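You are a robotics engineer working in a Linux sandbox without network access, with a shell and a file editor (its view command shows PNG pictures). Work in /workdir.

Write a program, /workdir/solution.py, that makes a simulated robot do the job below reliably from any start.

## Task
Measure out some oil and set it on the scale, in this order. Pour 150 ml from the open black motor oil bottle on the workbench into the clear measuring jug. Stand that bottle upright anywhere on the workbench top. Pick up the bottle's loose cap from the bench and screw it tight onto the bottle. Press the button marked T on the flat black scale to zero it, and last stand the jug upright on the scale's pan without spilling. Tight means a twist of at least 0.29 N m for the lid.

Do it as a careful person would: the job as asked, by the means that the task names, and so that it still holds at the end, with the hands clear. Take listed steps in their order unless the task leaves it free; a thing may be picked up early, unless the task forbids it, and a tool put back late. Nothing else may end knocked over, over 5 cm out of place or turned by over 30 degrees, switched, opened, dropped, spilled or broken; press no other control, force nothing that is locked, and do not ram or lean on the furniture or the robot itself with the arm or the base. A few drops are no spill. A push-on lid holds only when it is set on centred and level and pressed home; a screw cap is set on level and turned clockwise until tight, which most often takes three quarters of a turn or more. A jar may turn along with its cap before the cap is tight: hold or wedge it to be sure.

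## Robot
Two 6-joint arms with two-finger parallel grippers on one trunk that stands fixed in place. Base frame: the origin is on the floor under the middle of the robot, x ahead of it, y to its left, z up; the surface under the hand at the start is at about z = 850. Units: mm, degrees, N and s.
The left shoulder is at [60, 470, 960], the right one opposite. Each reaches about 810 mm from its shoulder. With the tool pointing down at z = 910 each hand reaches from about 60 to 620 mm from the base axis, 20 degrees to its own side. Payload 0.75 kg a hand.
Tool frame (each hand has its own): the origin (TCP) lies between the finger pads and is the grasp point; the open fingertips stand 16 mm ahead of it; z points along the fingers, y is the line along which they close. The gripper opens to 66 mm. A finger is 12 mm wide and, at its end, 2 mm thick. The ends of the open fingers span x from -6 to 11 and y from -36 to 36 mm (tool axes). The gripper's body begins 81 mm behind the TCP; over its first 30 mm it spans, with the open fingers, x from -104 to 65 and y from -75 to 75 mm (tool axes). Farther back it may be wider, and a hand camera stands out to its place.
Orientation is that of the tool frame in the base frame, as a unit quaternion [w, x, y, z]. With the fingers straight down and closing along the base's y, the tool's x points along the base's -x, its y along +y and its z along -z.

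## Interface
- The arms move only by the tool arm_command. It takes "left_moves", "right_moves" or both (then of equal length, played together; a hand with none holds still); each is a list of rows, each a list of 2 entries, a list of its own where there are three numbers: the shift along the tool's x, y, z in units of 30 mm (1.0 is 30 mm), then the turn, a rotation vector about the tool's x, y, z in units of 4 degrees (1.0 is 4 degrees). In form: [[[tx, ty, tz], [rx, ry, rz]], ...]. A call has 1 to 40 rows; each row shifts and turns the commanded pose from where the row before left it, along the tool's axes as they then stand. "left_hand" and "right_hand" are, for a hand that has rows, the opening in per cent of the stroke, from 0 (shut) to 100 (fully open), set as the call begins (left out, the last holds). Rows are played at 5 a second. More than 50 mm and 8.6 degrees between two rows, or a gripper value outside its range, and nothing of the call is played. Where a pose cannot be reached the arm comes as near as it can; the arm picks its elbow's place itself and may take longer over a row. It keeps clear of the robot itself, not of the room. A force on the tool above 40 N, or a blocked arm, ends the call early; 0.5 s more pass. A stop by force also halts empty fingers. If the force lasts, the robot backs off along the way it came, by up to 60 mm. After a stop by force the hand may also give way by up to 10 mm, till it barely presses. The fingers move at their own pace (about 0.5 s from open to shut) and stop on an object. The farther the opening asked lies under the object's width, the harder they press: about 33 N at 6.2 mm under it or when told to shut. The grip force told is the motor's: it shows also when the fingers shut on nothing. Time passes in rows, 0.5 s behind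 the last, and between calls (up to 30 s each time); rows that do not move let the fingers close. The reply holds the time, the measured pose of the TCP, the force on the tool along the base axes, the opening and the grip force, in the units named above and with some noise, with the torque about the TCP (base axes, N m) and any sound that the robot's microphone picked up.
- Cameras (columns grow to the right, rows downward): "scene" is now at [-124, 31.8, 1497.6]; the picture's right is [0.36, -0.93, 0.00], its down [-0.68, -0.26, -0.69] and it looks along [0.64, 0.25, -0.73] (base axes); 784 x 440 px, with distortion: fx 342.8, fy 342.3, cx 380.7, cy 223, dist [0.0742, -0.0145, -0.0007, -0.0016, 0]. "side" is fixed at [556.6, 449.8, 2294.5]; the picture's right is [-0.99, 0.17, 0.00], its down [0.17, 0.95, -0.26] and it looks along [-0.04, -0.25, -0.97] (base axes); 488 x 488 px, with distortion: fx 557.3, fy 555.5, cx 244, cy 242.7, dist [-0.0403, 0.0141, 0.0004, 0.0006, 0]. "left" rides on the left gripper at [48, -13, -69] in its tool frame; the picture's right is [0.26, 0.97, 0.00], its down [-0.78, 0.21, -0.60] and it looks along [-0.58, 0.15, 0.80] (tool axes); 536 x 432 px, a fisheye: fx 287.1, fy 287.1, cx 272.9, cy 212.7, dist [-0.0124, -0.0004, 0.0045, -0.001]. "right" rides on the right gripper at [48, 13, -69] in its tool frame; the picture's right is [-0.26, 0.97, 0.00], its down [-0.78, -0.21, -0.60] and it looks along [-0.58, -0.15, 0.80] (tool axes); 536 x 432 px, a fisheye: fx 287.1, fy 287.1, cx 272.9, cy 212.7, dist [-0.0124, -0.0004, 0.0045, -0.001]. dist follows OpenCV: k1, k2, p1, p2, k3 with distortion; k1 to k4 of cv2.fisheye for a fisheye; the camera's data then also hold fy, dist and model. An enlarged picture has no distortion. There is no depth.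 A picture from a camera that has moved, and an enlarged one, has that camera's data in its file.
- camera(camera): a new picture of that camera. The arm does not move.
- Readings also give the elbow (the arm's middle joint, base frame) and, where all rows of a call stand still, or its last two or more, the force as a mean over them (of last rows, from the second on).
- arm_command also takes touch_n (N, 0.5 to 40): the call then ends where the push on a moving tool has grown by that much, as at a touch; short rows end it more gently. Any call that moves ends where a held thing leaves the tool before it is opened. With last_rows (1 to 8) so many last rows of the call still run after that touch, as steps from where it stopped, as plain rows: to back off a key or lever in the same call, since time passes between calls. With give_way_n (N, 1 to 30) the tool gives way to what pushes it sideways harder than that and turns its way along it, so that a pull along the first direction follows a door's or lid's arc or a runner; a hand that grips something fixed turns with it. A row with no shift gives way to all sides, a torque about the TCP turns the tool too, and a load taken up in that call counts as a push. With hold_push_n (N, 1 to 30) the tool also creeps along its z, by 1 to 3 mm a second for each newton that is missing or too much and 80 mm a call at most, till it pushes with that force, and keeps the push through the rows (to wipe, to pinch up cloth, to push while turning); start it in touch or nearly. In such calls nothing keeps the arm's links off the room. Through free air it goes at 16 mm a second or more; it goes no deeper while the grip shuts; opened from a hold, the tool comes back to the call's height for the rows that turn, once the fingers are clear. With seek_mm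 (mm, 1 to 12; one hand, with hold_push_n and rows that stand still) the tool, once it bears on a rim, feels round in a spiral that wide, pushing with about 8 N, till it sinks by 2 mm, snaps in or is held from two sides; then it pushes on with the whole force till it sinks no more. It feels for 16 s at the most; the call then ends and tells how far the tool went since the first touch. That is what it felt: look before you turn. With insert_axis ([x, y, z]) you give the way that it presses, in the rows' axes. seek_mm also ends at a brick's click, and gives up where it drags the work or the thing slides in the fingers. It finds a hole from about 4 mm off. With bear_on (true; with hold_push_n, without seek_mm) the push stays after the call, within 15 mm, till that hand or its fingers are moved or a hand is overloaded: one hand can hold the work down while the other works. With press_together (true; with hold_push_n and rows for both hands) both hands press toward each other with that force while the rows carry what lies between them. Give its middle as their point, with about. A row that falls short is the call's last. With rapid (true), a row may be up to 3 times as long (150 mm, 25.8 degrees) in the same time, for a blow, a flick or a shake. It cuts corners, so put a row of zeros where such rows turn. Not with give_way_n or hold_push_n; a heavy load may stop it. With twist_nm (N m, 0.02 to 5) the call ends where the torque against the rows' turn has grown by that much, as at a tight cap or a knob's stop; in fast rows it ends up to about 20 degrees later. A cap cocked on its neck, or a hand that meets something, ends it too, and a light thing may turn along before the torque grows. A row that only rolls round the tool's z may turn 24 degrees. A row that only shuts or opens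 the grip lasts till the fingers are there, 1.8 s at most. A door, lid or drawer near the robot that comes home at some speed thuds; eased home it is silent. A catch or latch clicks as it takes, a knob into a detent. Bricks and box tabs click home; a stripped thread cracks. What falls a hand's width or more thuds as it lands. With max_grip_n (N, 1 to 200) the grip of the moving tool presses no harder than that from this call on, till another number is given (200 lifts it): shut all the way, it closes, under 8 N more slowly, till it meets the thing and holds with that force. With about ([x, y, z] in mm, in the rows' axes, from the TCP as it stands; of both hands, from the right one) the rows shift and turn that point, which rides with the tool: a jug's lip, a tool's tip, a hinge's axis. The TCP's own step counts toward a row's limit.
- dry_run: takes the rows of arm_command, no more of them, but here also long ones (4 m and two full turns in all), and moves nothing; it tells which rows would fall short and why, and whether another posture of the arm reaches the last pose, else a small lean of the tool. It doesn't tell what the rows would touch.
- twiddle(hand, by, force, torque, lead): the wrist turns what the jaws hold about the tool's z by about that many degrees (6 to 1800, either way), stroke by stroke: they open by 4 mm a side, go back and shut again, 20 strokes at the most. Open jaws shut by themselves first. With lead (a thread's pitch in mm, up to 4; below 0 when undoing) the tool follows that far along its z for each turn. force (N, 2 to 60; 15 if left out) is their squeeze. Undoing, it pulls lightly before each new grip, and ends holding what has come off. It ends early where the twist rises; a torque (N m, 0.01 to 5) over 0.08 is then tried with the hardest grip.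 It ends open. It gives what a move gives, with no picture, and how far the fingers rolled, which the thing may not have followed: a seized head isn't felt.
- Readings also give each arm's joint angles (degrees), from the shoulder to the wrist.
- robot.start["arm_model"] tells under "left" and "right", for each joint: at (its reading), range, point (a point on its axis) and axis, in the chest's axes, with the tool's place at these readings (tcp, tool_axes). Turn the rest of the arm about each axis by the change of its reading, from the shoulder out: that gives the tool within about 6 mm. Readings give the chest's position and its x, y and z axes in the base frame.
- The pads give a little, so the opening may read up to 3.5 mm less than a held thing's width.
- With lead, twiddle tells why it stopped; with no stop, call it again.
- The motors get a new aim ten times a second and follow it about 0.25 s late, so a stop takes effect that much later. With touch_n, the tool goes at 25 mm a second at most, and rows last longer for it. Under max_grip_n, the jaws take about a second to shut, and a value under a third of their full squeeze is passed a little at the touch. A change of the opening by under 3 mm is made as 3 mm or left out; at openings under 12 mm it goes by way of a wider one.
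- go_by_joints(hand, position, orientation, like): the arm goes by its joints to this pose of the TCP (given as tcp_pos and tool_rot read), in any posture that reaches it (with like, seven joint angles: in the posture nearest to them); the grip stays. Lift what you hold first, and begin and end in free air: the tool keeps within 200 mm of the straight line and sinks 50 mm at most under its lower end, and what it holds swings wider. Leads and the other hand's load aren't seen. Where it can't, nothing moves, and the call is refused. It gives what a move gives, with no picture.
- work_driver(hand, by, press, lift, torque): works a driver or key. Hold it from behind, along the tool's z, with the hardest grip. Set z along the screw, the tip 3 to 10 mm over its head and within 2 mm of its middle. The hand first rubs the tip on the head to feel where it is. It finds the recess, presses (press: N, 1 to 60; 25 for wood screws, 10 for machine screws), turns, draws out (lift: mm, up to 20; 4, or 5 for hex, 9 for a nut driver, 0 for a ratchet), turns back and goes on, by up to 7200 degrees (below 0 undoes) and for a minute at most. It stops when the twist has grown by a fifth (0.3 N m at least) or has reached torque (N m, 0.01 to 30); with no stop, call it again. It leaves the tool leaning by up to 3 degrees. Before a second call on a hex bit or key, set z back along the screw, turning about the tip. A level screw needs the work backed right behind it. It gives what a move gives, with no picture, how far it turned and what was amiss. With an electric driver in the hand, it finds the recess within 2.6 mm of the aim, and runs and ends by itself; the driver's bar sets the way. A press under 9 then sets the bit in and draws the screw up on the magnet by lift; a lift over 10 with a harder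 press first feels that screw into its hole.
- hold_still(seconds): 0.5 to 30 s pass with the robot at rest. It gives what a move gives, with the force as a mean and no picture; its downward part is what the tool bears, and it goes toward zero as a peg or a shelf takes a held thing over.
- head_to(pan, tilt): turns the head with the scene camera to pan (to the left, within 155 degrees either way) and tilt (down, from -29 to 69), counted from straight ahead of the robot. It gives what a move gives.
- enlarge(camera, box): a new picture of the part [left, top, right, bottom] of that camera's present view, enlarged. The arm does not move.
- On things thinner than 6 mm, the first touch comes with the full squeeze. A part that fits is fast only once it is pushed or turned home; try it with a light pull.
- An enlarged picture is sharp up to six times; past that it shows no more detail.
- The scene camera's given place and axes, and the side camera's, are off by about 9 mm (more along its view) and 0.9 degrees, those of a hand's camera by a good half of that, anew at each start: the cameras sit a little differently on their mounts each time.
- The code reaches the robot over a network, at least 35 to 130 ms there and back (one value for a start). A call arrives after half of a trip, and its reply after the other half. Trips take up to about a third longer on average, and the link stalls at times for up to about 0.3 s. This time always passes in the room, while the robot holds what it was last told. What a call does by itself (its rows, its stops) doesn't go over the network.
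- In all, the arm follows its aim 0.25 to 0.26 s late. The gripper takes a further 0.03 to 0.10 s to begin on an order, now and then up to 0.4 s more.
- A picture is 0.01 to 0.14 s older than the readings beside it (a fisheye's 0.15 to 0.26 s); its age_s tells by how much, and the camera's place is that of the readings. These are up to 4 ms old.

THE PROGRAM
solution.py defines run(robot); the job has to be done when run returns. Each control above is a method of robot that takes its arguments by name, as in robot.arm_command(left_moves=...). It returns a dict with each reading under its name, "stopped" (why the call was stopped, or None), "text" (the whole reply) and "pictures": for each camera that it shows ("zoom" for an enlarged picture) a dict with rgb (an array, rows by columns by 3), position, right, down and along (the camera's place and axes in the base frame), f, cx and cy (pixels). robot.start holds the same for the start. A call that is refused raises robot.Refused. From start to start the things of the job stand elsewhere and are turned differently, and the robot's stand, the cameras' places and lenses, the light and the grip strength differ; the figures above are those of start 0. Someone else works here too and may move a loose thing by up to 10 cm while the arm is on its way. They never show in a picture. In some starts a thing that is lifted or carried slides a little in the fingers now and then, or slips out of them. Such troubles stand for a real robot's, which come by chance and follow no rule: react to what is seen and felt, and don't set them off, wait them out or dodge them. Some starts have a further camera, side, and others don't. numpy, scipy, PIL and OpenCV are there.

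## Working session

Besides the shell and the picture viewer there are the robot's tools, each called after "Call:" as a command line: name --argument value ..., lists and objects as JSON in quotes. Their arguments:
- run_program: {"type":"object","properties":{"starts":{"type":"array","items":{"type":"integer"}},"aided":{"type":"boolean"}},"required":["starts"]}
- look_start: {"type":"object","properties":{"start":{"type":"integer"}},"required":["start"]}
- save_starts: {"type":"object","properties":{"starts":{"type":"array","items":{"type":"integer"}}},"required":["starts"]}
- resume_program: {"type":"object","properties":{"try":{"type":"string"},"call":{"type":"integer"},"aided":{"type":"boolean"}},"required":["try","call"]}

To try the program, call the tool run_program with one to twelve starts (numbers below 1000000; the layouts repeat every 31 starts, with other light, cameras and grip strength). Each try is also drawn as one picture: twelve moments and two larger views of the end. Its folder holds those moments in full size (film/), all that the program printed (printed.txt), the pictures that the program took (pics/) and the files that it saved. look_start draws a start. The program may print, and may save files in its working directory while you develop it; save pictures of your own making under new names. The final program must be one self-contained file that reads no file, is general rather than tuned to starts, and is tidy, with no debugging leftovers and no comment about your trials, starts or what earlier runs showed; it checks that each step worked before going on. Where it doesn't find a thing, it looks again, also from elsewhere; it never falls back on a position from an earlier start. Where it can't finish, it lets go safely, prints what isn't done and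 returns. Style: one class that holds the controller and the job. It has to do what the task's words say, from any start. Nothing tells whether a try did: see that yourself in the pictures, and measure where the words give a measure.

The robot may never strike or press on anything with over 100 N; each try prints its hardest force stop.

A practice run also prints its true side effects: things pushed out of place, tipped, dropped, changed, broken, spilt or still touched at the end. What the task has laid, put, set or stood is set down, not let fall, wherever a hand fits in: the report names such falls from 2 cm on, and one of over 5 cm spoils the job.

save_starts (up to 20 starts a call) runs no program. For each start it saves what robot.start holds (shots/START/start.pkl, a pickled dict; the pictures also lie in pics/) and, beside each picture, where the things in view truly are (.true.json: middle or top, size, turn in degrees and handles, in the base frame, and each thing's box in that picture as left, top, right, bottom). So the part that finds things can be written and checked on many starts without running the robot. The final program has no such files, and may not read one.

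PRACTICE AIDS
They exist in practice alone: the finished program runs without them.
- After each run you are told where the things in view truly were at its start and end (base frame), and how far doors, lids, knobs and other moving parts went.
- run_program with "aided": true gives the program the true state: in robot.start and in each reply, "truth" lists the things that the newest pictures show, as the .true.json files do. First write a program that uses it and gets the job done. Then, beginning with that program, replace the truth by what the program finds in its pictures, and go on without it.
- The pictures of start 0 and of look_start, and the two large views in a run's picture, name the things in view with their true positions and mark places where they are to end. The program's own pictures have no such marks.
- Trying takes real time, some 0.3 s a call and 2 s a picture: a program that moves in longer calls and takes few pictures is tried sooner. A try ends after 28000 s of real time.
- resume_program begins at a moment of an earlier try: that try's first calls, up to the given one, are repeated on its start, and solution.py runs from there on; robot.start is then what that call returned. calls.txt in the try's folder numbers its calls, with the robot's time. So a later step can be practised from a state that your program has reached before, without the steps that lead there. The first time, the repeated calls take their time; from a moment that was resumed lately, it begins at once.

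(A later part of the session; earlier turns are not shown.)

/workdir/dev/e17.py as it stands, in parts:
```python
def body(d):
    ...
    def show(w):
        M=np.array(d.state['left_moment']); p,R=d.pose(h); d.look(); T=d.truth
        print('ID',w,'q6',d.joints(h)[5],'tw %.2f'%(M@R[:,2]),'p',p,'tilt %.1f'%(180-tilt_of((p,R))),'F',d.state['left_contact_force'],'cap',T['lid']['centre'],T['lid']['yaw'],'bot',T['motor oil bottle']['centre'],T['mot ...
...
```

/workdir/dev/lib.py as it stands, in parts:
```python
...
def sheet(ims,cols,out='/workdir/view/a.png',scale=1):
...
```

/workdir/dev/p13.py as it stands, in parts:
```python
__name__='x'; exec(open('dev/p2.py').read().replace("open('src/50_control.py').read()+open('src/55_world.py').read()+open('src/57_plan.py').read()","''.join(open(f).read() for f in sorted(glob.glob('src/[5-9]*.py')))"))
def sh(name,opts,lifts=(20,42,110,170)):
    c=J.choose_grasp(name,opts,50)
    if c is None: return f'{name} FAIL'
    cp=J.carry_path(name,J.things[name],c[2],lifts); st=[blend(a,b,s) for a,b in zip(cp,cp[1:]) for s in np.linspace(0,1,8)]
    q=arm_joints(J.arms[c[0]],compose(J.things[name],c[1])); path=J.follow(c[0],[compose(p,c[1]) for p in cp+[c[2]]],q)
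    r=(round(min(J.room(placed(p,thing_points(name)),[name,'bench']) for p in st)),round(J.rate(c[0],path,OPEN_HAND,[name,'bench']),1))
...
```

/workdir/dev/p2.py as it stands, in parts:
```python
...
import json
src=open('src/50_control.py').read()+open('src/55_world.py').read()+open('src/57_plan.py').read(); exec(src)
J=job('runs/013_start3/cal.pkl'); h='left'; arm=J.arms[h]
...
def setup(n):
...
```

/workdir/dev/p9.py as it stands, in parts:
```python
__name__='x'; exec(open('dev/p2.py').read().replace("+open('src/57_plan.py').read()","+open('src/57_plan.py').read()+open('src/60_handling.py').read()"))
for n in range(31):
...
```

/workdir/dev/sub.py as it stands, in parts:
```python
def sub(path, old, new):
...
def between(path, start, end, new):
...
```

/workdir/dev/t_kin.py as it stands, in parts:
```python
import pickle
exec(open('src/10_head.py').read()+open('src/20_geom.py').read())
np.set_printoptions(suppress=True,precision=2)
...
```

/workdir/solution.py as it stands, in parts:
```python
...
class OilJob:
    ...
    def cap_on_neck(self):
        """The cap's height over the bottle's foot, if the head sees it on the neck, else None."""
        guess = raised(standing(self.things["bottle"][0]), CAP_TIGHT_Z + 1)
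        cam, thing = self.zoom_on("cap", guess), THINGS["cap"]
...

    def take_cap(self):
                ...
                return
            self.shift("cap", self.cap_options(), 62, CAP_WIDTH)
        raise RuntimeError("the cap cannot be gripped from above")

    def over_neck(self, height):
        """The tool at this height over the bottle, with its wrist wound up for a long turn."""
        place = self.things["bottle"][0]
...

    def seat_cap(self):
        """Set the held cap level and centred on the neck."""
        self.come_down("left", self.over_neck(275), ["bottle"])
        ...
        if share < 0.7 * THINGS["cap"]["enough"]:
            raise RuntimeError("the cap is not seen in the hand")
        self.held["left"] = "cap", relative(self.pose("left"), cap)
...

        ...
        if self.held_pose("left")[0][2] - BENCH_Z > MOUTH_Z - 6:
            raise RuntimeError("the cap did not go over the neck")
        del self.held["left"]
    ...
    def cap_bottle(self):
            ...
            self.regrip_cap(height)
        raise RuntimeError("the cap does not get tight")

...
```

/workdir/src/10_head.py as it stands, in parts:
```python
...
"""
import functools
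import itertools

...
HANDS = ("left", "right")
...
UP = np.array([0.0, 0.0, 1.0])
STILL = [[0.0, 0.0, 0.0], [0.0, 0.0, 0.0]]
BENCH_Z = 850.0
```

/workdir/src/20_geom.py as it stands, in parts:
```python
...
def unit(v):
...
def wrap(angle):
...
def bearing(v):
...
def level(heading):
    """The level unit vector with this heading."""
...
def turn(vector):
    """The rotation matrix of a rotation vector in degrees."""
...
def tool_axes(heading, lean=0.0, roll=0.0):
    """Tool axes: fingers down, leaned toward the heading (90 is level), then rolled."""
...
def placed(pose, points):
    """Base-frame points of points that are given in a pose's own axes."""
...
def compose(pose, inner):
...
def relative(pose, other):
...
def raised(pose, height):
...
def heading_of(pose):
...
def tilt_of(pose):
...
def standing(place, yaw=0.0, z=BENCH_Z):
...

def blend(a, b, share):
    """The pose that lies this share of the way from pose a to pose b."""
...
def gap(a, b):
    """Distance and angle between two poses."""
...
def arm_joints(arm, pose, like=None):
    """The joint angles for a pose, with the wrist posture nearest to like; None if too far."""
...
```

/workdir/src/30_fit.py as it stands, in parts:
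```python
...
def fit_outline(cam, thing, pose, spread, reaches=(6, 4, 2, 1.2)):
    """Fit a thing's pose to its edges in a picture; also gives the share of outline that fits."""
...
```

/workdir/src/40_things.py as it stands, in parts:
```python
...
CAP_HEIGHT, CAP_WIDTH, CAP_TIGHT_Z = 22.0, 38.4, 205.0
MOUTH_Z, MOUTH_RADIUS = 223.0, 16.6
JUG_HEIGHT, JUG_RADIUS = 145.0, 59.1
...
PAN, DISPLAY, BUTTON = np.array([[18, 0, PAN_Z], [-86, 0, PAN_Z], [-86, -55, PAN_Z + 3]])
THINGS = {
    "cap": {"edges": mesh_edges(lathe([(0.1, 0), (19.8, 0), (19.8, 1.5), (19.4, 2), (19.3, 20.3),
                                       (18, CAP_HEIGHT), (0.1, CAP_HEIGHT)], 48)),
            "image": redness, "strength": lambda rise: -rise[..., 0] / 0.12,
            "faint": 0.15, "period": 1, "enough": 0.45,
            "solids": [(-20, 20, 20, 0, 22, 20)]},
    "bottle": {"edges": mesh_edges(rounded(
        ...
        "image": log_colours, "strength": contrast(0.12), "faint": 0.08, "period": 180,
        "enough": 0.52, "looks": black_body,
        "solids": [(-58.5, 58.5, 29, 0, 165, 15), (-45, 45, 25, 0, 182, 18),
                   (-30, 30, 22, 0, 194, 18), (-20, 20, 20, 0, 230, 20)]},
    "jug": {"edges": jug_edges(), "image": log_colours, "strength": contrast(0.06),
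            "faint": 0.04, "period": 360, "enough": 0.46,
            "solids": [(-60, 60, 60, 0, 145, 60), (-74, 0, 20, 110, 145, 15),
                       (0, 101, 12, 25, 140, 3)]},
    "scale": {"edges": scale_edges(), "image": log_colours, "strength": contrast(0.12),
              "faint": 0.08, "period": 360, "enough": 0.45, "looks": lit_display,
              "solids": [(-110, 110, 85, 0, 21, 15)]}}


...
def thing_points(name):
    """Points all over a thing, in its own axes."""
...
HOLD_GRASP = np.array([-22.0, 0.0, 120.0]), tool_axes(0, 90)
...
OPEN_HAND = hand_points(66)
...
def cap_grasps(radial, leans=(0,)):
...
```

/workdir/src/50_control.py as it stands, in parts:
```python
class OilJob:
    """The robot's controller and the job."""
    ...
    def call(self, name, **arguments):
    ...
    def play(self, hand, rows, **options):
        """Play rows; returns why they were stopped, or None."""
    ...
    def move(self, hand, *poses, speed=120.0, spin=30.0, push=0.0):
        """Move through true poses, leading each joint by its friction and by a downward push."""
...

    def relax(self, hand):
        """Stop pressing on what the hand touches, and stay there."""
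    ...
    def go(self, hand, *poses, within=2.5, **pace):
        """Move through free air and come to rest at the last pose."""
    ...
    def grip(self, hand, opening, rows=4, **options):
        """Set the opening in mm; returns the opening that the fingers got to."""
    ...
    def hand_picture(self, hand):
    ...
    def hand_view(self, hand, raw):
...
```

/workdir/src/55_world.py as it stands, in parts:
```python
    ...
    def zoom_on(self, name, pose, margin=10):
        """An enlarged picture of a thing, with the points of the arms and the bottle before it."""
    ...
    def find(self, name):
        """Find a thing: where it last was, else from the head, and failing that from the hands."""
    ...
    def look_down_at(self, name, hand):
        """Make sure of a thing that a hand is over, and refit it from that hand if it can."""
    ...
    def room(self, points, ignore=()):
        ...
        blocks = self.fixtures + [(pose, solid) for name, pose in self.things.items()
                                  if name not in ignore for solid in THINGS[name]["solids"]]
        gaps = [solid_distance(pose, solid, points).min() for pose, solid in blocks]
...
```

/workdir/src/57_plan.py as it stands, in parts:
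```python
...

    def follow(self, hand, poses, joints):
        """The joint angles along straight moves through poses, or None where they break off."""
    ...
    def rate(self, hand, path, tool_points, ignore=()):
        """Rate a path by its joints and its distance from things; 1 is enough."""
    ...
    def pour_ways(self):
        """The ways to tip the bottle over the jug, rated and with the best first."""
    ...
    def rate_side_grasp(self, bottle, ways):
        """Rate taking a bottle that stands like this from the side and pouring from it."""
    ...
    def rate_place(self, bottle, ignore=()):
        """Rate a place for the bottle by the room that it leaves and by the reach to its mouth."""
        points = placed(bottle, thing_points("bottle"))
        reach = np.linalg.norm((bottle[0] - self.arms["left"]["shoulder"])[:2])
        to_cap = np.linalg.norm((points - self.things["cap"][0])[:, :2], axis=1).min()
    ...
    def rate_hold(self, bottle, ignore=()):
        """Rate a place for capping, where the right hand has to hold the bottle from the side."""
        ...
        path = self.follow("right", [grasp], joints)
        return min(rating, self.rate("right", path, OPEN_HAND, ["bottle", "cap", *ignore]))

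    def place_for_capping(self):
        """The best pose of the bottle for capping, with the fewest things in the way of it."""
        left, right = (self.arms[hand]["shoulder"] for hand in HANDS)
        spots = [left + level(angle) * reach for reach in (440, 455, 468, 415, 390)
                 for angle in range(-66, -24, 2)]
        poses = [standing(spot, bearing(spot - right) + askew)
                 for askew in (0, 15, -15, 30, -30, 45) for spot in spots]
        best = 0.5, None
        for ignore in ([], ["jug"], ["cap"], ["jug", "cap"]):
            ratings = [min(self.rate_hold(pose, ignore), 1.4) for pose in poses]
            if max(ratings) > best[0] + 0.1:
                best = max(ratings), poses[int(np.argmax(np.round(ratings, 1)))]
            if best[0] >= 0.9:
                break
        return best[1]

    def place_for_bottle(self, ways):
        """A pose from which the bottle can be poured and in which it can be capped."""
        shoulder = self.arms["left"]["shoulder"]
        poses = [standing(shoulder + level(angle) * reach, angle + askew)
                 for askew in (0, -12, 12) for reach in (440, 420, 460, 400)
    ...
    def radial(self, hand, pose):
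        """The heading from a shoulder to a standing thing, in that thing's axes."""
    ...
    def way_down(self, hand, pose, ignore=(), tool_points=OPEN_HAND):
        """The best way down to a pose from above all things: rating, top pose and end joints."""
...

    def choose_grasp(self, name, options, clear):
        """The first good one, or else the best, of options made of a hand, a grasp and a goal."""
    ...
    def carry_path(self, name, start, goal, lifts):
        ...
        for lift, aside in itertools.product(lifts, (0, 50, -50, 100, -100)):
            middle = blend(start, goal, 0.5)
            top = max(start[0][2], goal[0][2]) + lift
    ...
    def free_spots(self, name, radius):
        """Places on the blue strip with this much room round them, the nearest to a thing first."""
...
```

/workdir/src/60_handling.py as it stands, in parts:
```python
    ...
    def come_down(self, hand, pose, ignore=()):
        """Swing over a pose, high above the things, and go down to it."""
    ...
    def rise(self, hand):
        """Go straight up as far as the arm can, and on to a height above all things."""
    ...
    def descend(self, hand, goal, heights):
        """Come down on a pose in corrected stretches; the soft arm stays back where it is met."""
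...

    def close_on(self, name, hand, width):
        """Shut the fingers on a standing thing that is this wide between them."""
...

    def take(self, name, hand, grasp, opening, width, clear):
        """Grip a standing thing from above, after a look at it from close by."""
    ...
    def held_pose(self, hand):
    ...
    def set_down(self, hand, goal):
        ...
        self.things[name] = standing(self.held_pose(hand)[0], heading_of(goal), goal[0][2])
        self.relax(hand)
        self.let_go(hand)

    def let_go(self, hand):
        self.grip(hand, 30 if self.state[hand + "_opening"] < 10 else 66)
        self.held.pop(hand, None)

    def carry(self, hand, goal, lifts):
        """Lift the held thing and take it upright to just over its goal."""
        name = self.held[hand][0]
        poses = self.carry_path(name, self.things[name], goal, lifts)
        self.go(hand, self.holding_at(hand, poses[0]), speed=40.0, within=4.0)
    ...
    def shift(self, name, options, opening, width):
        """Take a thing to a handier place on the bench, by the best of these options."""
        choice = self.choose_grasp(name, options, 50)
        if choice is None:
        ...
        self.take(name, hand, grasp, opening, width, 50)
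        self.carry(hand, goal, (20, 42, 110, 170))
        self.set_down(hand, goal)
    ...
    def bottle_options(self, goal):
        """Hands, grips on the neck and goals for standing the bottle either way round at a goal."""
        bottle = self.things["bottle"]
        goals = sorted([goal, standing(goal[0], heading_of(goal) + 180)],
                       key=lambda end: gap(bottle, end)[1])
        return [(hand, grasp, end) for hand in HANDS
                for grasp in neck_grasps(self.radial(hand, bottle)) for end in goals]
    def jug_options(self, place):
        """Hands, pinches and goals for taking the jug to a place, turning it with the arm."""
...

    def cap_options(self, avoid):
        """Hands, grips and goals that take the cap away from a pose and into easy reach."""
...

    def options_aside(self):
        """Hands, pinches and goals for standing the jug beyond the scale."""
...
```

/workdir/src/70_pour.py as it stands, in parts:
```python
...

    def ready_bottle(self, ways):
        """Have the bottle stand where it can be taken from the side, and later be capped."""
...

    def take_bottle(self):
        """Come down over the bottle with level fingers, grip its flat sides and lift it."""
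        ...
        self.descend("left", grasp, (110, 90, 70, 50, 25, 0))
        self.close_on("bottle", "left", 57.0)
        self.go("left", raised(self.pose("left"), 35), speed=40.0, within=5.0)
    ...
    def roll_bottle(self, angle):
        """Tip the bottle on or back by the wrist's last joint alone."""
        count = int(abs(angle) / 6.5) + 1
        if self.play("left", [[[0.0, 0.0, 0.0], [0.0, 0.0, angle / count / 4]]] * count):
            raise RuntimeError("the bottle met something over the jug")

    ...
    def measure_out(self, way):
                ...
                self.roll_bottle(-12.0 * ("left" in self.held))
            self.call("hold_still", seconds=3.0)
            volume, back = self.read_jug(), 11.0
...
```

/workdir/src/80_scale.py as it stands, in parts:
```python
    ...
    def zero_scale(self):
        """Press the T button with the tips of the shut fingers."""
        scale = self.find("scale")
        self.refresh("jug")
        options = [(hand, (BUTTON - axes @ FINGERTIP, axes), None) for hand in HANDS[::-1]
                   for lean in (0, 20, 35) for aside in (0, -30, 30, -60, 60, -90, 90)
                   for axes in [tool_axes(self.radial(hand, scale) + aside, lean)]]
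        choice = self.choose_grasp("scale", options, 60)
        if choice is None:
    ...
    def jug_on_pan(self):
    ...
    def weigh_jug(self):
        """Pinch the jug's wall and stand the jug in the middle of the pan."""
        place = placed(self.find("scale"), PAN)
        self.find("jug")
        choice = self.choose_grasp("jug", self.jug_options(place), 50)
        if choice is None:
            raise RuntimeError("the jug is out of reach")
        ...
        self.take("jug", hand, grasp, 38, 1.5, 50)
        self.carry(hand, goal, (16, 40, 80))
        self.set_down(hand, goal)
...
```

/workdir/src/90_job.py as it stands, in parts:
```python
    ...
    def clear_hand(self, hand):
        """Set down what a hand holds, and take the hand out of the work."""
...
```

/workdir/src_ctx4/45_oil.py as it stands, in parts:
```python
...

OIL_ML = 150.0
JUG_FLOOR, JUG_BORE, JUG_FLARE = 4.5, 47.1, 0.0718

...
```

```bash
cd /workdir && cp -r src src_ctx5 && cat > /tmp/ed1.py <<'EOF'
exec(open('/workdir/dev/sub.py').read())
sub('10_head.py','import functools\n','import contextlib\nimport functools\n')
# solids apart from the looks, with the holding hand
sub('40_things.py','''"faint": 0.15, "period": 1, "enough": 0.45,
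            "solids": [(-20, 20, 20, 0, 22, 20)]},''','''"faint": 0.15, "period": 1, "enough": 0.45},''')
sub('40_things.py','''"enough": 0.52, "looks": black_body,
        "solids": [(-58.5, 58.5, 29, 0, 165, 15), (-45, 45, 25, 0, 182, 18),
                   (-30, 30, 22, 0, 194, 18), (-20, 20, 20, 0, 230, 20)]},''','''"enough": 0.52, "looks": black_body},''')
sub('40_things.py','''"faint": 0.04, "period": 360, "enough": 0.46,
            "solids": [(-60, 60, 60, 0, 145, 60), (-74, 0, 20, 110, 145, 15),
                       (0, 101, 12, 25, 140, 3)]},''','''"faint": 0.04, "period": 360, "enough": 0.46},''')
sub('40_things.py','''"enough": 0.45, "looks": lit_display,
              "solids": [(-110, 110, 85, 0, 21, 15)]}}
''','''"enough": 0.45, "looks": lit_display}}
SOLIDS = {"cap": [(-20, 20, 20, 0, 22, 20)],
          "bottle": [(-58.5, 58.5, 29, 0, 165, 15), (-45, 45, 25, 0, 182, 18),
                     (-30, 30, 22, 0, 194, 18), (-20, 20, 20, 0, 230, 20)],
          "jug": [(-60, 60, 60, 0, 145, 60), (-74, 0, 20, 110, 145, 15), (0, 101, 12, 25, 140, 3)],
          "scale": [(-110, 110, 85, 0, 21, 15)],
          "holder": [(-100, -6, 62, 85, 150, 5), (-165, -90, 78, 55, 240, 5),
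                     (-330, -120, 60, 70, 240, 5)]}
''')
sub('55_world.py','for solid in THINGS[name]["solids"]]','for solid in SOLIDS[name]]')
sub('57_plan.py','''    def follow(self''','''    @contextlib.contextmanager
    def supposing(self, **places):
        """Think for a while as if things stood in other places."""
        present, self.things = self.things, {**self.things, **places}
        try:
            yield
        finally:
            self.things = present

    def follow(self''')
sub('57_plan.py','''["bottle", "cap", *ignore]))''','''["bottle", "cap", *ignore]))''')
between('57_plan.py','    def place_for_capping','    def place_for_bottle','''    def place_for_capping(self):
        """The best pose of the bottle for capping, with the fewest things in the way of it."""
        for pose in either_way(self.things["bottle"]):
            if self.rate_hold(pose, ["jug", "cap"]) >= 0.7:
                return pose
        left, right = (self.arms[hand]["shoulder"] for hand in HANDS)
        spots = [left + level(angle) * reach for reach in (440, 455, 468, 415, 390)
                 for angle in range(-66, -24, 2)]
        poses = [standing(spot, bearing(spot - right) + askew)
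                 for askew in (0, 15, -15, 30, -30, 45) for spot in spots]
        best = 0.5, None
        for ignore in ([], ["cap"], ["jug"], ["jug", "cap"]):
            ratings = [min(self.rate_hold(pose, ignore), 1.4) for pose in poses]
            if max(ratings) > best[0] + 0.1:
                best = max(ratings), poses[int(np.argmax(np.round(ratings, 1)))]
            if best[0] >= 0.9:
                break
        return best[1]

''')
sub('20_geom.py','''def blend(a''','''def either_way(pose):
    """A standing thing's pose, and the same turned half round."""
    return [pose, standing(pose[0], heading_of(pose) + 180)]


def blend(a''')
between('57_plan.py','    def choose_grasp','            middle = blend(start, goal','''    def choose_grasp(self, name, options, clear=50):
        """The first good one, or else the best, of options made of a hand, a grasp and a goal."""
        @functools.cache
        def route(x, y, z, heading):
            goal = standing([x, y], heading, z)
            return self.carry_path(name, goal) + [goal]

        start, best = self.things[name], (0.6, None)
        for hand, grasp, goal in options:
            over = raised(compose(start, grasp), clear)
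            joints = arm_joints(self.arms[hand], over)
            if joints is None:
                continue
            stops = [start] + ([] if goal is None else route(*goal[0], heading_of(goal)))
            poses = [compose(pose, grasp) for pose in stops + [raised(stops[-1], clear)]]
            rating = self.rate(hand, self.follow(hand, poses, joints), OPEN_HAND,
                               [name, "bench", "scale"])
            if rating > best[0]:
                rating = min(rating, self.way_down(hand, over, [name])[0])
                best = max(best, (rating, (hand, grasp, goal)), key=lambda entry: entry[0])
            if best[0] >= 1.2:
                break
        return best[1]

    def carry_path(self, name, goal):
        """Poses that take a standing thing to a goal as low as the things between them allow."""
        start, best = self.things[name], (-np.inf, None)
        across = np.cross(UP, unit(goal[0] - start[0] + 1e-6))
        for lift, aside in itertools.product((18, 42, 80, 125, 170), (0, 50, -50, 100, -100)):
''')
sub('60_handling.py','def carry(self, hand, goal, lifts):','def carry(self, hand, goal):')
sub('60_handling.py','self.carry_path(name, self.things[name], goal, lifts)','self.carry_path(name, goal)')
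sub('60_handling.py','self.carry(hand, goal, (20, 42, 110, 170))','self.carry(hand, goal)')
sub('60_handling.py','self.choose_grasp(name, options, 50)','self.choose_grasp(name, options)')
sub('60_handling.py','''        self.relax(hand)
        self.let_go(hand)

    def let_go(self, hand):
''','''        self.let_go(hand)

    def let_go(self, hand):
        self.relax(hand)
''')
sub('60_handling.py','''        goals = sorted([goal, standing(goal[0], heading_of(goal) + 180)],
                       key=lambda end: gap(bottle, end)[1])
''','''        goals = sorted(either_way(goal), key=lambda end: gap(bottle, end)[1])
''')
between('60_handling.py','    def cap_options','    def options_aside','''    def pan_options(self):
        return self.jug_options(placed(self.things["scale"], PAN))

    def cap_choice(self):
        """How the left hand can take the cap from straight above, or None."""
        grasps = cap_grasps(self.radial("left", self.things["cap"]))
        return self.choose_grasp("cap", itertools.product(["left"], grasps, [None]), 55)

    def cap_options(self, bottle):
        """Hands, grips and goals that take the cap to where it can be had beside a held bottle."""
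        def handy(goal):
            with self.supposing(cap=goal, bottle=bottle, holder=bottle):
                return self.rate_place(bottle) >= aside and self.cap_choice() is not None

        aside = min(1.0, self.rate_place(bottle, ["cap"]))
        goals = filter(handy, map(standing, self.free_spots("cap", 45)))
        for goal in itertools.islice(goals, 12):
            for hand in HANDS:
                for grasp in cap_grasps(self.radial(hand, self.things["cap"]), (0, 30, 45)):
                    yield hand, grasp, goal

''')
between('70_pour.py','    def ready_bottle','    def take_bottle','''    def turn_bottle_to(self, place):
        """Shift the bottle to a place unless it is there, and count its ends as they are there."""
        if gap(self.things["bottle"], place)[0] > 0:
            self.shift("bottle", self.bottle_options(place), 66, 2 * MOUTH_RADIUS)
        self.things["bottle"] = min(either_way(self.things["bottle"]),
                                    key=lambda pose: gap(pose, place)[1])

    def ready_bottle(self, ways):
        """Have the bottle stand where it can be taken from the side and poured."""
        places = [place for place in either_way(self.things["bottle"])
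                  if min(self.rate_place(place), self.rate_side_grasp(place, ways)) >= 0.8]
        place = places[0] if places else self.place_for_bottle(ways)
        if place is None:
            raise RuntimeError("there is no free place to work with the bottle")
        self.turn_bottle_to(place)

''')
sub('80_scale.py','''        place = placed(self.find("scale"), PAN)
        self.find("jug")
        choice = self.choose_grasp("jug", self.jug_options(place), 50)
''','''        self.find("scale")
        if self.jug_on_pan():
            return
        self.find("jug")
        choice = self.choose_grasp("jug", self.pan_options())
''')
sub('80_scale.py','self.carry(hand, goal, (16, 40, 80))','self.carry(hand, goal)')
sub('90_job.py','''                    self.relax(hand)
''','')
EOF
python3 /tmp/ed1.py
cat > src/75_cap.py <<'EOF'

    # ------------------------------------------------------------ capping

    def cap_on_neck(self):
        """The cap's height over the bottle's foot, if the head sees it on the neck, else None."""
        guess = raised(standing(self.things["bottle"][0]), CAP_TIGHT_Z + 1)
        cam, thing = self.zoom_on("cap", guess), THINGS["cap"]
        fits = [fit_outline(cam, thing, raised(guess, z), [1, 1, 8, 0, 0, 0]) for z in (0, 8, 16)]
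        pose, share = max(fits, key=lambda fit: fit[1])
        return pose[0][2] - BENCH_Z if share > 0.8 * thing["enough"] else None

    def hinders(self, name, place):
        """Whether the jug or the cap is in the way, or out of reach, with the bottle at a place."""
        other = "cap" if name == "jug" else "jug"
        if self.rate_hold(place, [other]) < min(0.8, self.rate_hold(place, [name, other])):
            return True
        if name == "jug":
            with self.supposing(bottle=place):
                return self.choose_grasp("jug", self.pan_options()) is None
        with self.supposing(bottle=place, holder=place):
            return self.cap_choice() is None

    def make_room(self):
        """Stand the bottle where both hands get at it, with the jug and the cap out of the way."""
        for name in THINGS:
            self.find(name)
        place = self.place_for_capping()
        if place is None:
            raise RuntimeError("there is no free place to cap the bottle")
        if self.hinders("jug", place):
            self.shift("jug", self.options_aside(), 38, 1.5)
        if self.hinders("cap", place):
            self.shift("cap", self.cap_options(place), 62, CAP_WIDTH)
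        self.turn_bottle_to(place)

    def hold_bottle(self):
        """Hold the standing bottle by its flat sides, so that it cannot turn with the cap."""
        self.things["bottle"] = min(either_way(self.things["bottle"]),
                                    key=lambda pose: abs(wrap(self.radial("right", pose))))
        self.grip("right", 66, 1)
        self.come_down("right", raised(compose(self.things["bottle"], HOLD_GRASP), 135), ["bottle"])
        grasp = compose(self.look_down_at("bottle", "right"), HOLD_GRASP)
        self.go("right", raised(grasp, 110), speed=40.0, within=1.5)
        self.descend("right", grasp, (85, 65, 45, 22, 0))
        self.shut_on("bottle", "right", BOTTLE_WIDTH)
        self.things["holder"] = self.things["bottle"]
        self.relax("right")

    def take_cap(self):
        self.find("cap")
        choice = self.cap_choice()
        if choice is None:
            raise RuntimeError("the cap cannot be gripped from above")
        self.take("cap", "left", choice[1], 62, CAP_WIDTH, 55)
        self.rise("left")

    def over_neck(self, height):
        """The tool at this height over the bottle, with its wrist wound up for a long turn."""
        place = self.things["bottle"][0]
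        heading = bearing(place - self.arms["left"]["shoulder"])
        return place + UP * height, tool_axes(heading, 0, -160)

    def seat_cap(self):
        """Set the held cap level and centred on the neck."""
        self.come_down("left", self.over_neck(270), ["bottle", "holder"])
        cam = self.hand_view("left", self.hand_picture("left"))
        cap, share = fit_outline(cam, THINGS["cap"], self.held_pose("left"), [3, 3, 3, 2, 2, 0])
        if share < 0.7 * THINGS["cap"]["enough"]:
            raise RuntimeError("the cap is not seen in the hand")
        self.held["left"] = "cap", relative(self.pose("left"), cap)
        self.look_down_at("bottle", "left")

        def tool_at(height):
            place, axes = self.over_neck(height)
            return place - axes @ self.held["left"][1][0], axes

        self.go("left", tool_at(MOUTH_Z + 12), speed=30.0, within=1.5)
        self.go("left", tool_at(MOUTH_Z + 5), speed=30.0, within=1.0)
        for height in (MOUTH_Z - 1, MOUTH_Z - 7, MOUTH_Z - 13):
            self.move("left", tool_at(height), speed=20.0)
        if self.held_pose("left")[0][2] - BENCH_Z > MOUTH_Z - 6:
            raise RuntimeError("the cap did not go over the neck")
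        self.move("left", tool_at(CAP_TIGHT_Z + 2), speed=10.0, push=4.0)

    def grip_cap_on_neck(self, height):
        self.grip("left", 66, 1)
        self.come_down("left", self.over_neck(270), ["bottle", "holder"])
        self.look_down_at("bottle", "left")
        self.descend("left", self.over_neck(height + 18), (25, 12, 0))
        self.shut_on("cap", "left", CAP_WIDTH)

    def wrist_room(self):
        """How many degrees the left wrist can still turn the cap on."""
        return self.joints("left")[5] - self.arms["left"]["range"][5, 0] - 4

    def turn_cap(self):
        """Turn the cap on as far as the wrist goes, slowly once it bears; tells if it is tight."""
        while self.wrist_room() > 10:
            self.roll("left", self.wrist_room() - 3, 5.0, twist_nm=0.15)
            twists = []
            while self.wrist_room() > 2.5 and (len(twists) < 3 or twists[-1] > 0.1):
                self.call("hold_still", seconds=1.0)
                twists.append(self.state["left_moment"][2])
                if twists[-1] > TWIST_NM or (len(twists) > 7 and min(twists[-5:]) > TWIST_NM - 0.1):
                    return True
                self.roll("left", 2.5, 2.5)
        return False

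    def tighten_cap(self):
        """Turn the cap till it is tight, with a new grip whenever the wrist is at its end."""
        for _ in range(4):
            room, tight = self.wrist_room(), self.turn_cap()
            turned = room - self.wrist_room()
            if self.held.get("left") and tight and turned < 120:
                self.roll("left", -turned, 5.0)
                raise RuntimeError("the cap sat askew on the neck")
            self.let_go("left")
            if tight:
                return
            self.roll("left", -turned, 20.0)
            self.shut_on("cap", "left", CAP_WIDTH)
        raise RuntimeError("the cap does not get tight")

    def cap_bottle(self):
        self.find("bottle")
        height = self.cap_on_neck()
        if height is None:
            self.make_room()
        self.hold_bottle()
        if height is None:
            self.take_cap()
            self.seat_cap()
        else:
            self.grip_cap_on_neck(height)
        self.tighten_cap()
        for hand in HANDS:
            self.clear_hand(hand)
        self.find("bottle")
        height = self.cap_on_neck()
        if height is None or height > CAP_TIGHT_Z + 3.5:
            raise RuntimeError("the cap is not seen home on the neck")
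EOF
cat > /tmp/ed2.py <<'EOF'
exec(open('/workdir/dev/sub.py').read())
between('60_handling.py','    def close_on','    def take(','''    def shut_on(self, name, hand, width):
        """Shut the fingers on a thing that is this wide between them."""
        opening = self.grip(hand, 0, 6)
        if abs(opening - width) > (5.0 if width > 10 else 4.0) or opening < 0.3:
            raise RuntimeError(f"the fingers did not close on the {name} as they should")

    def close_on(self, name, hand, width):
        """Take hold of a standing thing."""
        self.shut_on(name, hand, width)
        self.held[hand] = name, relative(self.pose(hand), self.things[name])

''')
sub('50_control.py','''    def relax(self''','''    def roll(self, hand, angle, step, **options):
        """Turn the wrist's last joint alone, by up to this many degrees a row."""
        count = int(np.ceil(abs(angle) / step))
        return self.play(hand, [[[0.0, 0.0, 0.0], [0.0, 0.0, angle / count / 4]]
                                for _ in range(count)], **options)

    def relax(self''')
sub('70_pour.py','''        count = int(abs(angle) / 6.5) + 1
        if self.play("left", [[[0.0, 0.0, 0.0], [0.0, 0.0, angle / count / 4]]] * count):
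''','''        if self.roll("left", angle, 6.5):
''')
sub('70_pour.py','"left", 57.0)','"left", BOTTLE_WIDTH)')
sub('40_things.py','MOUTH_Z, MOUTH_RADIUS = 223.0, 16.6','BOTTLE_WIDTH, MOUTH_Z, MOUTH_RADIUS = 57.0, 223.0, 16.6')
sub('45_oil.py','OIL_ML = 150.0\n','')
sub('10_head.py','BENCH_Z = 850.0\n','BENCH_Z = 850.0\nOIL_ML = 150.0\nTWIST_NM = 0.46  # as read from the motors, with room for their friction and noise\n')
sub('90_job.py','''        self.let_go(hand)
        self.rise(hand)
''','''        self.let_go(hand)
        if hand == "right":
            self.things.pop("holder", None)
        self.rise(hand)
''')
EOF
python3 /tmp/ed2.py
cat > dev/p14.py <<'EOF'
__name__='x'; exec(open('dev/p2.py').read().replace("open('src/50_control.py').read()+open('src/55_world.py').read()+open('src/57_plan.py').read()","''.join(open(f).read() for f in sorted(glob.glob('src/[5-9]*.py')))"))
out=[]
def sh(s,name,opts,*a):
    c=J.choose_grasp(name,opts)
    if c is None: raise RuntimeError(f'{name} FAIL')
    cp=J.carry_path(name,c[2]); st=[blend(a,b,s) for a,b in zip(cp,cp[1:]) for s in np.linspace(0,1,8)]
    r=round(min(J.room(placed(p,thing_points(name)),[name,'bench']) for p in st))
    J.things[name]=c[2]; out.append(f"{name}:{c[0][0]}{round(180-tilt_of(c[1]))} {c[2][0][:2].round().astype(int)} up{cp[0][0][2]-850:.0f} r{r}")
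OilJob.shift=sh; OilJob.find=lambda s,n:s.things[n]
def chain(label):
    out.clear(); t0=time.time()
    try:
        J.ready_bottle(J.pour_ways()); out.append('POUR'); J.make_room(); P=J.things['bottle']
        P=min(either_way(P),key=lambda pose: abs(wrap(J.radial("right", pose))))
        wr=J.way_down('right',raised(compose(P,HOLD_GRASP),135),['bottle'])[0]; rh=J.rate_hold(P); J.things['holder']=P
        c=J.cap_choice(); wl=J.way_down('left',J.over_neck(270),['bottle','holder'])[0]; del J.things['holder'], J.things['cap']
        out.append('h%d hold %.1f %.1f %.1f %s'%(round(heading_of(P)),rh,wr,wl,bool(c)))
        J.shift('jug',J.pan_options())
    except RuntimeError as e: out.append('!!!!! '+str(e))
    print(label,' | '.join(out),round(time.time()-t0),flush=True)
if len(sys.argv)>1 and sys.argv[0].endswith('p14.py'):
  for n in map(int,sys.argv[1:]): setup(n); chain(n)
EOF
cat dev/lib.py; export OMP_NUM_THREADS=1; (timeout 550 python3 dev/p14.py $(seq 0 15) > /tmp/a.txt 2>&1 &  timeout 550 python3 dev/p14.py $(seq 16 30) > /tmp/b.txt 2>&1; wait); cat /tmp/a.txt /tmp/b.txt
```

```text
import pickle, glob, sys, time
exec(''.join(open(f).read() for f in sorted(glob.glob('/workdir/src/[1-4]*.py'))))
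np.set_printoptions(suppress=True,precision=2,linewidth=200)
def load(run): return pickle.load(open(run+'/log.pkl','rb'))
def scene_cam(e,key=None):
    p=e[3]; return shifted(camera_of(p.get('zoom',p.get('scene'))),e[5])
def ring(c,r,z,n=72): return at_height(c,z)+level(np.arange(n)*360/n)*r
def draw(im,cam,P,col=(0,255,0),s=1,dots=True):
    uv=(project(cam,np.reshape(P,(-1,3)))+0.5)*s-0.5
    for u,v in uv:
        if abs(u)<1e4 and abs(v)<1e4: cv2.circle(im,(int(u*16),int(v*16)),14,col,-1,cv2.LINE_AA,4)
def big(cam,s=1,gamma=1.0):
    im=(255*(cam['rgb']/255.)**gamma).astype(np.uint8)
    return cv2.resize(im,None,fx=s,fy=s,interpolation=cv2.INTER_CUBIC)
def sheet(ims,cols,out='/workdir/view/a.png',scale=1):
    h=max(i.shape[0] for i in ims); w=max(i.shape[1] for i in ims); rows=(len(ims)+cols-1)//cols
    M=np.zeros((rows*h,cols*w,3),np.uint8)
    for k,i in enumerate(ims): M[(k//cols)*h:(k//cols)*h+i.shape[0],(k%cols)*w:(k%cols)*w+i.shape[1]]=i if i.ndim==3 else i[...,None]
    if scale!=1: M=cv2.resize(M,None,fx=scale,fy=scale,interpolation=cv2.INTER_AREA)
    cv2.imwrite(out,M[...,::-1])
def show(im,cam,thing,pose,s=1,col=(0,255,0)):
    pts=seen_outline(cam,thing['edges'],pose)[0]; draw(im,cam,placed(pose,pts),col,s)
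def crop(im,uv,h):
    u,v=int(uv[0]),int(uv[1]); P=cv2.copyMakeBorder(im,h,h,h,h,cv2.BORDER_CONSTANT)
    u=min(max(u,0),im.shape[1]); v=min(max(v,0),im.shape[0]); return P[v:v+2*h,u:u+2*h]
exec(''.join(open(f).read() for f in sorted(glob.glob('/workdir/src/[5-9]*.py'))))
def job(path):
    J=OilJob.__new__(OilJob); J.__dict__.update(pickle.load(open(path,'rb'))); return J
def plane(cam,pose,ur,vr,step=0.4,gamma=0.6,grid=20):
    U,V=np.meshgrid(np.arange(*ur,step),np.arange(vr[1],vr[0],-step)); im=drape([cam],placed(pose,np.stack([U,0*U,V],-1)))[0]
    im=(255*(im.clip(0,255)/255)**gamma).astype(np.uint8).copy(); o=im.copy()
    for u in range(-400,400,grid):
        x=int((u-ur[0])/step); y=int((vr[1]-u)/step)
        cv2.line(o,(x,0),(x,2000),(0,255,0),1); cv2.line(o,(0,y),(2000,y),(0,255,0),1); cv2.putText(im,str(u),(x,10),0,0.35,(255,0,0)); cv2.putText(im,str(u),(0,y),0,0.35,(255,0,0))
    return cv2.addWeighted(im,0.75,o,0.25,0)
0 bottle:l0 [464 354] up18 r25 | POUR | jug:r35 [ 382 -310] up42 r22 | bottle:l0 [340 111] up18 r25 | h64 hold 1.4 1.2 1.4 True | jug:r4 [418 -90] up36 r16 16
1 bottle:l0 [420 254] up18 r12 | POUR | jug:r35 [ 332 -250] up42 r22 | bottle:l0 [315 143] up18 r29 | h67 hold 1.4 1.3 1.4 True | jug:r4 [368 -40] up36 r16 8
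2 bottle:l0 [464 354] up18 r34 | POUR | jug:r35 [ 382 -310] up42 r22 | bottle:l0 [340 111] up18 r25 | h64 hold 1.4 1.2 1.4 True | jug:r4 [418 -90] up36 r16 13
3 bottle:l0 [431 320] up18 r1 | POUR | jug:r62 [ 392 -250] up42 r22 | bottle:l0 [315 143] up18 r19 | h67 hold 1.4 1.3 1.4 True | jug:r4 [368 -40] up36 r16 7
4 bottle:l0 [343 107] up42 r20 | POUR | !!!!! cap FAIL 3
5 bottle:l0 [464 354] up18 r1 | POUR | jug:r62 [ 442 -310] up42 r14 | bottle:l0 [327 102] up18 r22 | h95 hold 1.6 3.8 1.4 True | jug:r4 [418 -90] up36 r16 9
6 bottle:l0 [464 354] up18 r34 | POUR | jug:r50 [ 382 -310] up42 r22 | bottle:l0 [340 111] up18 r25 | h64 hold 1.4 1.2 1.4 True | jug:r4 [418 -90] up36 r16 15
7 bottle:l0 [464 354] up18 r21 | POUR | jug:r50 [ 412 -310] up42 r22 | bottle:l0 [340 111] up18 r25 | h64 hold 1.4 1.2 1.4 True | jug:r4 [418 -90] up36 r16 18
8 bottle:l0 [457 333] up18 r41 | POUR | !!!!! cap FAIL 4
9 bottle:l0 [464 354] up18 r34 | POUR | jug:r35 [ 382 -310] up42 r22 | bottle:l0 [340 111] up18 r25 | h64 hold 1.4 1.2 1.4 True | jug:r4 [418 -90] up36 r16 17
10 bottle:l0 [464 354] up18 r27 | POUR | jug:r35 [ 412 -310] up42 r22 | bottle:l0 [340 111] up18 r25 | h64 hold 1.4 1.2 1.4 True | jug:r4 [418 -90] up36 r16 18
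11 bottle:l0 [464 354] up18 r34 | POUR | jug:r35 [ 382 -310] up42 r22 | bottle:l0 [340 111] up18 r25 | h64 hold 1.4 1.2 1.4 True | jug:r4 [418 -90] up36 r16 16
12 bottle:l0 [464 354] up18 r34 | POUR | jug:r50 [ 382 -310] up42 r22 | bottle:l0 [340 111] up18 r25 | h64 hold 1.4 1.2 1.4 True | jug:r4 [418 -90] up36 r16 15
13 bottle:l0 [423 301] up18 r26 | POUR | jug:r50 [ 362 -250] up42 r22 | bottle:l0 [315 143] up18 r28 | h67 hold 1.4 1.3 1.4 True | jug:r4 [368 -40] up36 r16 8
14 bottle:l0 [464 354] up18 r34 | POUR | jug:r50 [ 412 -310] up42 r22 | bottle:l0 [340 111] up18 r25 | h64 hold 1.4 1.2 1.4 True | jug:r4 [418 -90] up36 r16 15
15 bottle:l0 [464 354] up18 r34 | POUR | jug:r50 [ 382 -310] up42 r22 | bottle:l0 [340 111] up18 r25 | h64 hold 1.4 1.2 1.4 True | jug:r4 [418 -90] up36 r16 16
16 bottle:l0 [420 254] up18 r29 | POUR | jug:r50 [ 332 -250] up42 r22 | bottle:l0 [315 143] up18 r29 | h67 hold 1.4 1.3 1.4 True | jug:r4 [368 -40] up36 r16 9
17 bottle:l0 [448 263] up18 r46 | POUR | !!!!! cap FAIL 3
18 bottle:l0 [457 333] up18 r26 | POUR | jug:r20 [ 382 -340] up42 r22 | bottle:l15 [322  82] up18 r29 | h95 hold 1.1 3.9 1.2 True | jug:r4 [ 418 -140] up36 r16 7
19 bottle:l0 [459 284] up18 r46 | POUR | !!!!! cap FAIL 3
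20 bottle:l0 [459 284] up18 r56 | POUR | !!!!! cap FAIL 3
21 bottle:l0 [420 254] up18 r33 | POUR | jug:r50 [ 332 -250] up42 r22 | bottle:l0 [315 143] up18 r33 | h67 hold 1.4 1.3 1.4 True | jug:r4 [368 -40] up36 r16 7
22 bottle:l0 [464 354] up18 r18 | POUR | jug:r20 [ 382 -310] up42 r22 | bottle:l0 [340 111] up18 r25 | h64 hold 1.4 1.2 1.4 True | jug:r4 [418 -90] up36 r16 16
23 bottle:l0 [468 305] up18 r76 | POUR | !!!!! cap FAIL 3
24 bottle:l0 [457 333] up18 r34 | POUR | jug:r20 [ 382 -340] up42 r22 | bottle:l15 [322  82] up18 r29 | h95 hold 1.1 3.9 1.2 True | jug:r4 [ 418 -140] up36 r16 7
25 bottle:l0 [423 301] up18 r9 | POUR | jug:r62 [ 332 -250] up42 r22 | bottle:l0 [315 143] up18 r28 | h67 hold 1.4 1.3 1.4 True | jug:r4 [368 -40] up36 r16 7
26 bottle:l0 [457 333] up18 r41 | POUR | bottle:l0 [322  82] up42 r20 | h95 hold 1.1 3.9 1.2 True | jug:r35 [ 418 -140] up36 r16 6
27 bottle:l0 [464 354] up18 r32 | POUR | jug:r35 [ 382 -310] up42 r22 | bottle:l0 [340 111] up18 r25 | h64 hold 1.4 1.2 1.4 True | jug:r4 [418 -90] up36 r16 14
28 bottle:l0 [459 284] up18 r50 | POUR | !!!!! cap FAIL 3
29 bottle:l0 [464 354] up18 r34 | POUR | jug:r50 [ 382 -310] up42 r22 | bottle:l0 [340 111] up18 r25 | h64 hold 1.4 1.2 1.4 True | jug:r4 [418 -90] up36 r16 15
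30 bottle:l0 [468 305] up18 r65 | POUR | !!!!! cap FAIL 4
```

```bash
cd /workdir && cat > dev/p15.py <<'EOF'
exec(open('dev/p14.py').read())
import matplotlib; matplotlib.use('Agg')
EOF
python3 -c "import matplotlib" 2>&1; cat > dev/p15.py <<'EOF'
exec(open('dev/p14.py').read())
ims=[]
for n in map(int,sys.argv[1:]):
    setup(n); J.ready_bottle(J.pour_ways()); P=J.place_for_capping()
    hj=J.hinders('jug',P)
    if hj: J.shift('jug',J.options_aside())
    im=np.full((450,1100,3),255,np.uint8); px=lambda p:(int(650-p[1]),int(680-p[0]))
    for x in J.strip: cv2.line(im,px([x,700]),px([x,-500]),(0,0,255))
    for nm,pose in list(J.things.items())+[('bottle',P)]:
        for p in placed(pose,thing_points(nm)): cv2.circle(im,px(p),1,(0,0,0) if pose is not P else (255,128,0),-1)
    cnt=0
    for g in map(standing,J.free_spots('cap',45)):
        if g[0][1]<-100: continue
        with J.supposing(cap=g,bottle=P,holder=P):
            a=J.rate_place(P)>=min(1,J.rate_place(P,['cap'])); b=J.cap_choice() is not None
        c=b and J.choose_grasp('cap',[(h,gr,g) for h in HANDS for gr in cap_grasps(J.radial(h,J.things['cap']),(0,30,45))]) is not None
        cv2.circle(im,px(g[0]),5,(0,200,0) if a and c else (0,0,255) if a and b else (255,0,255) if b else (255,0,0),-1)
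    cv2.putText(im,f'{n} {P[0][:2].round()} {heading_of(P):.0f} jug {hj}',(10,20),0,0.6,(0,0,0)); ims.append(im)
sheet(ims,2,scale=0.7)
EOF
OMP_NUM_THREADS=1 python3 dev/p15.py 4 8 17 19 23 30
```

```text
Traceback (most recent call last):
  File "<string>", line 1, in <module>
    import matplotlib
ModuleNotFoundError: No module named 'matplotlib'
```

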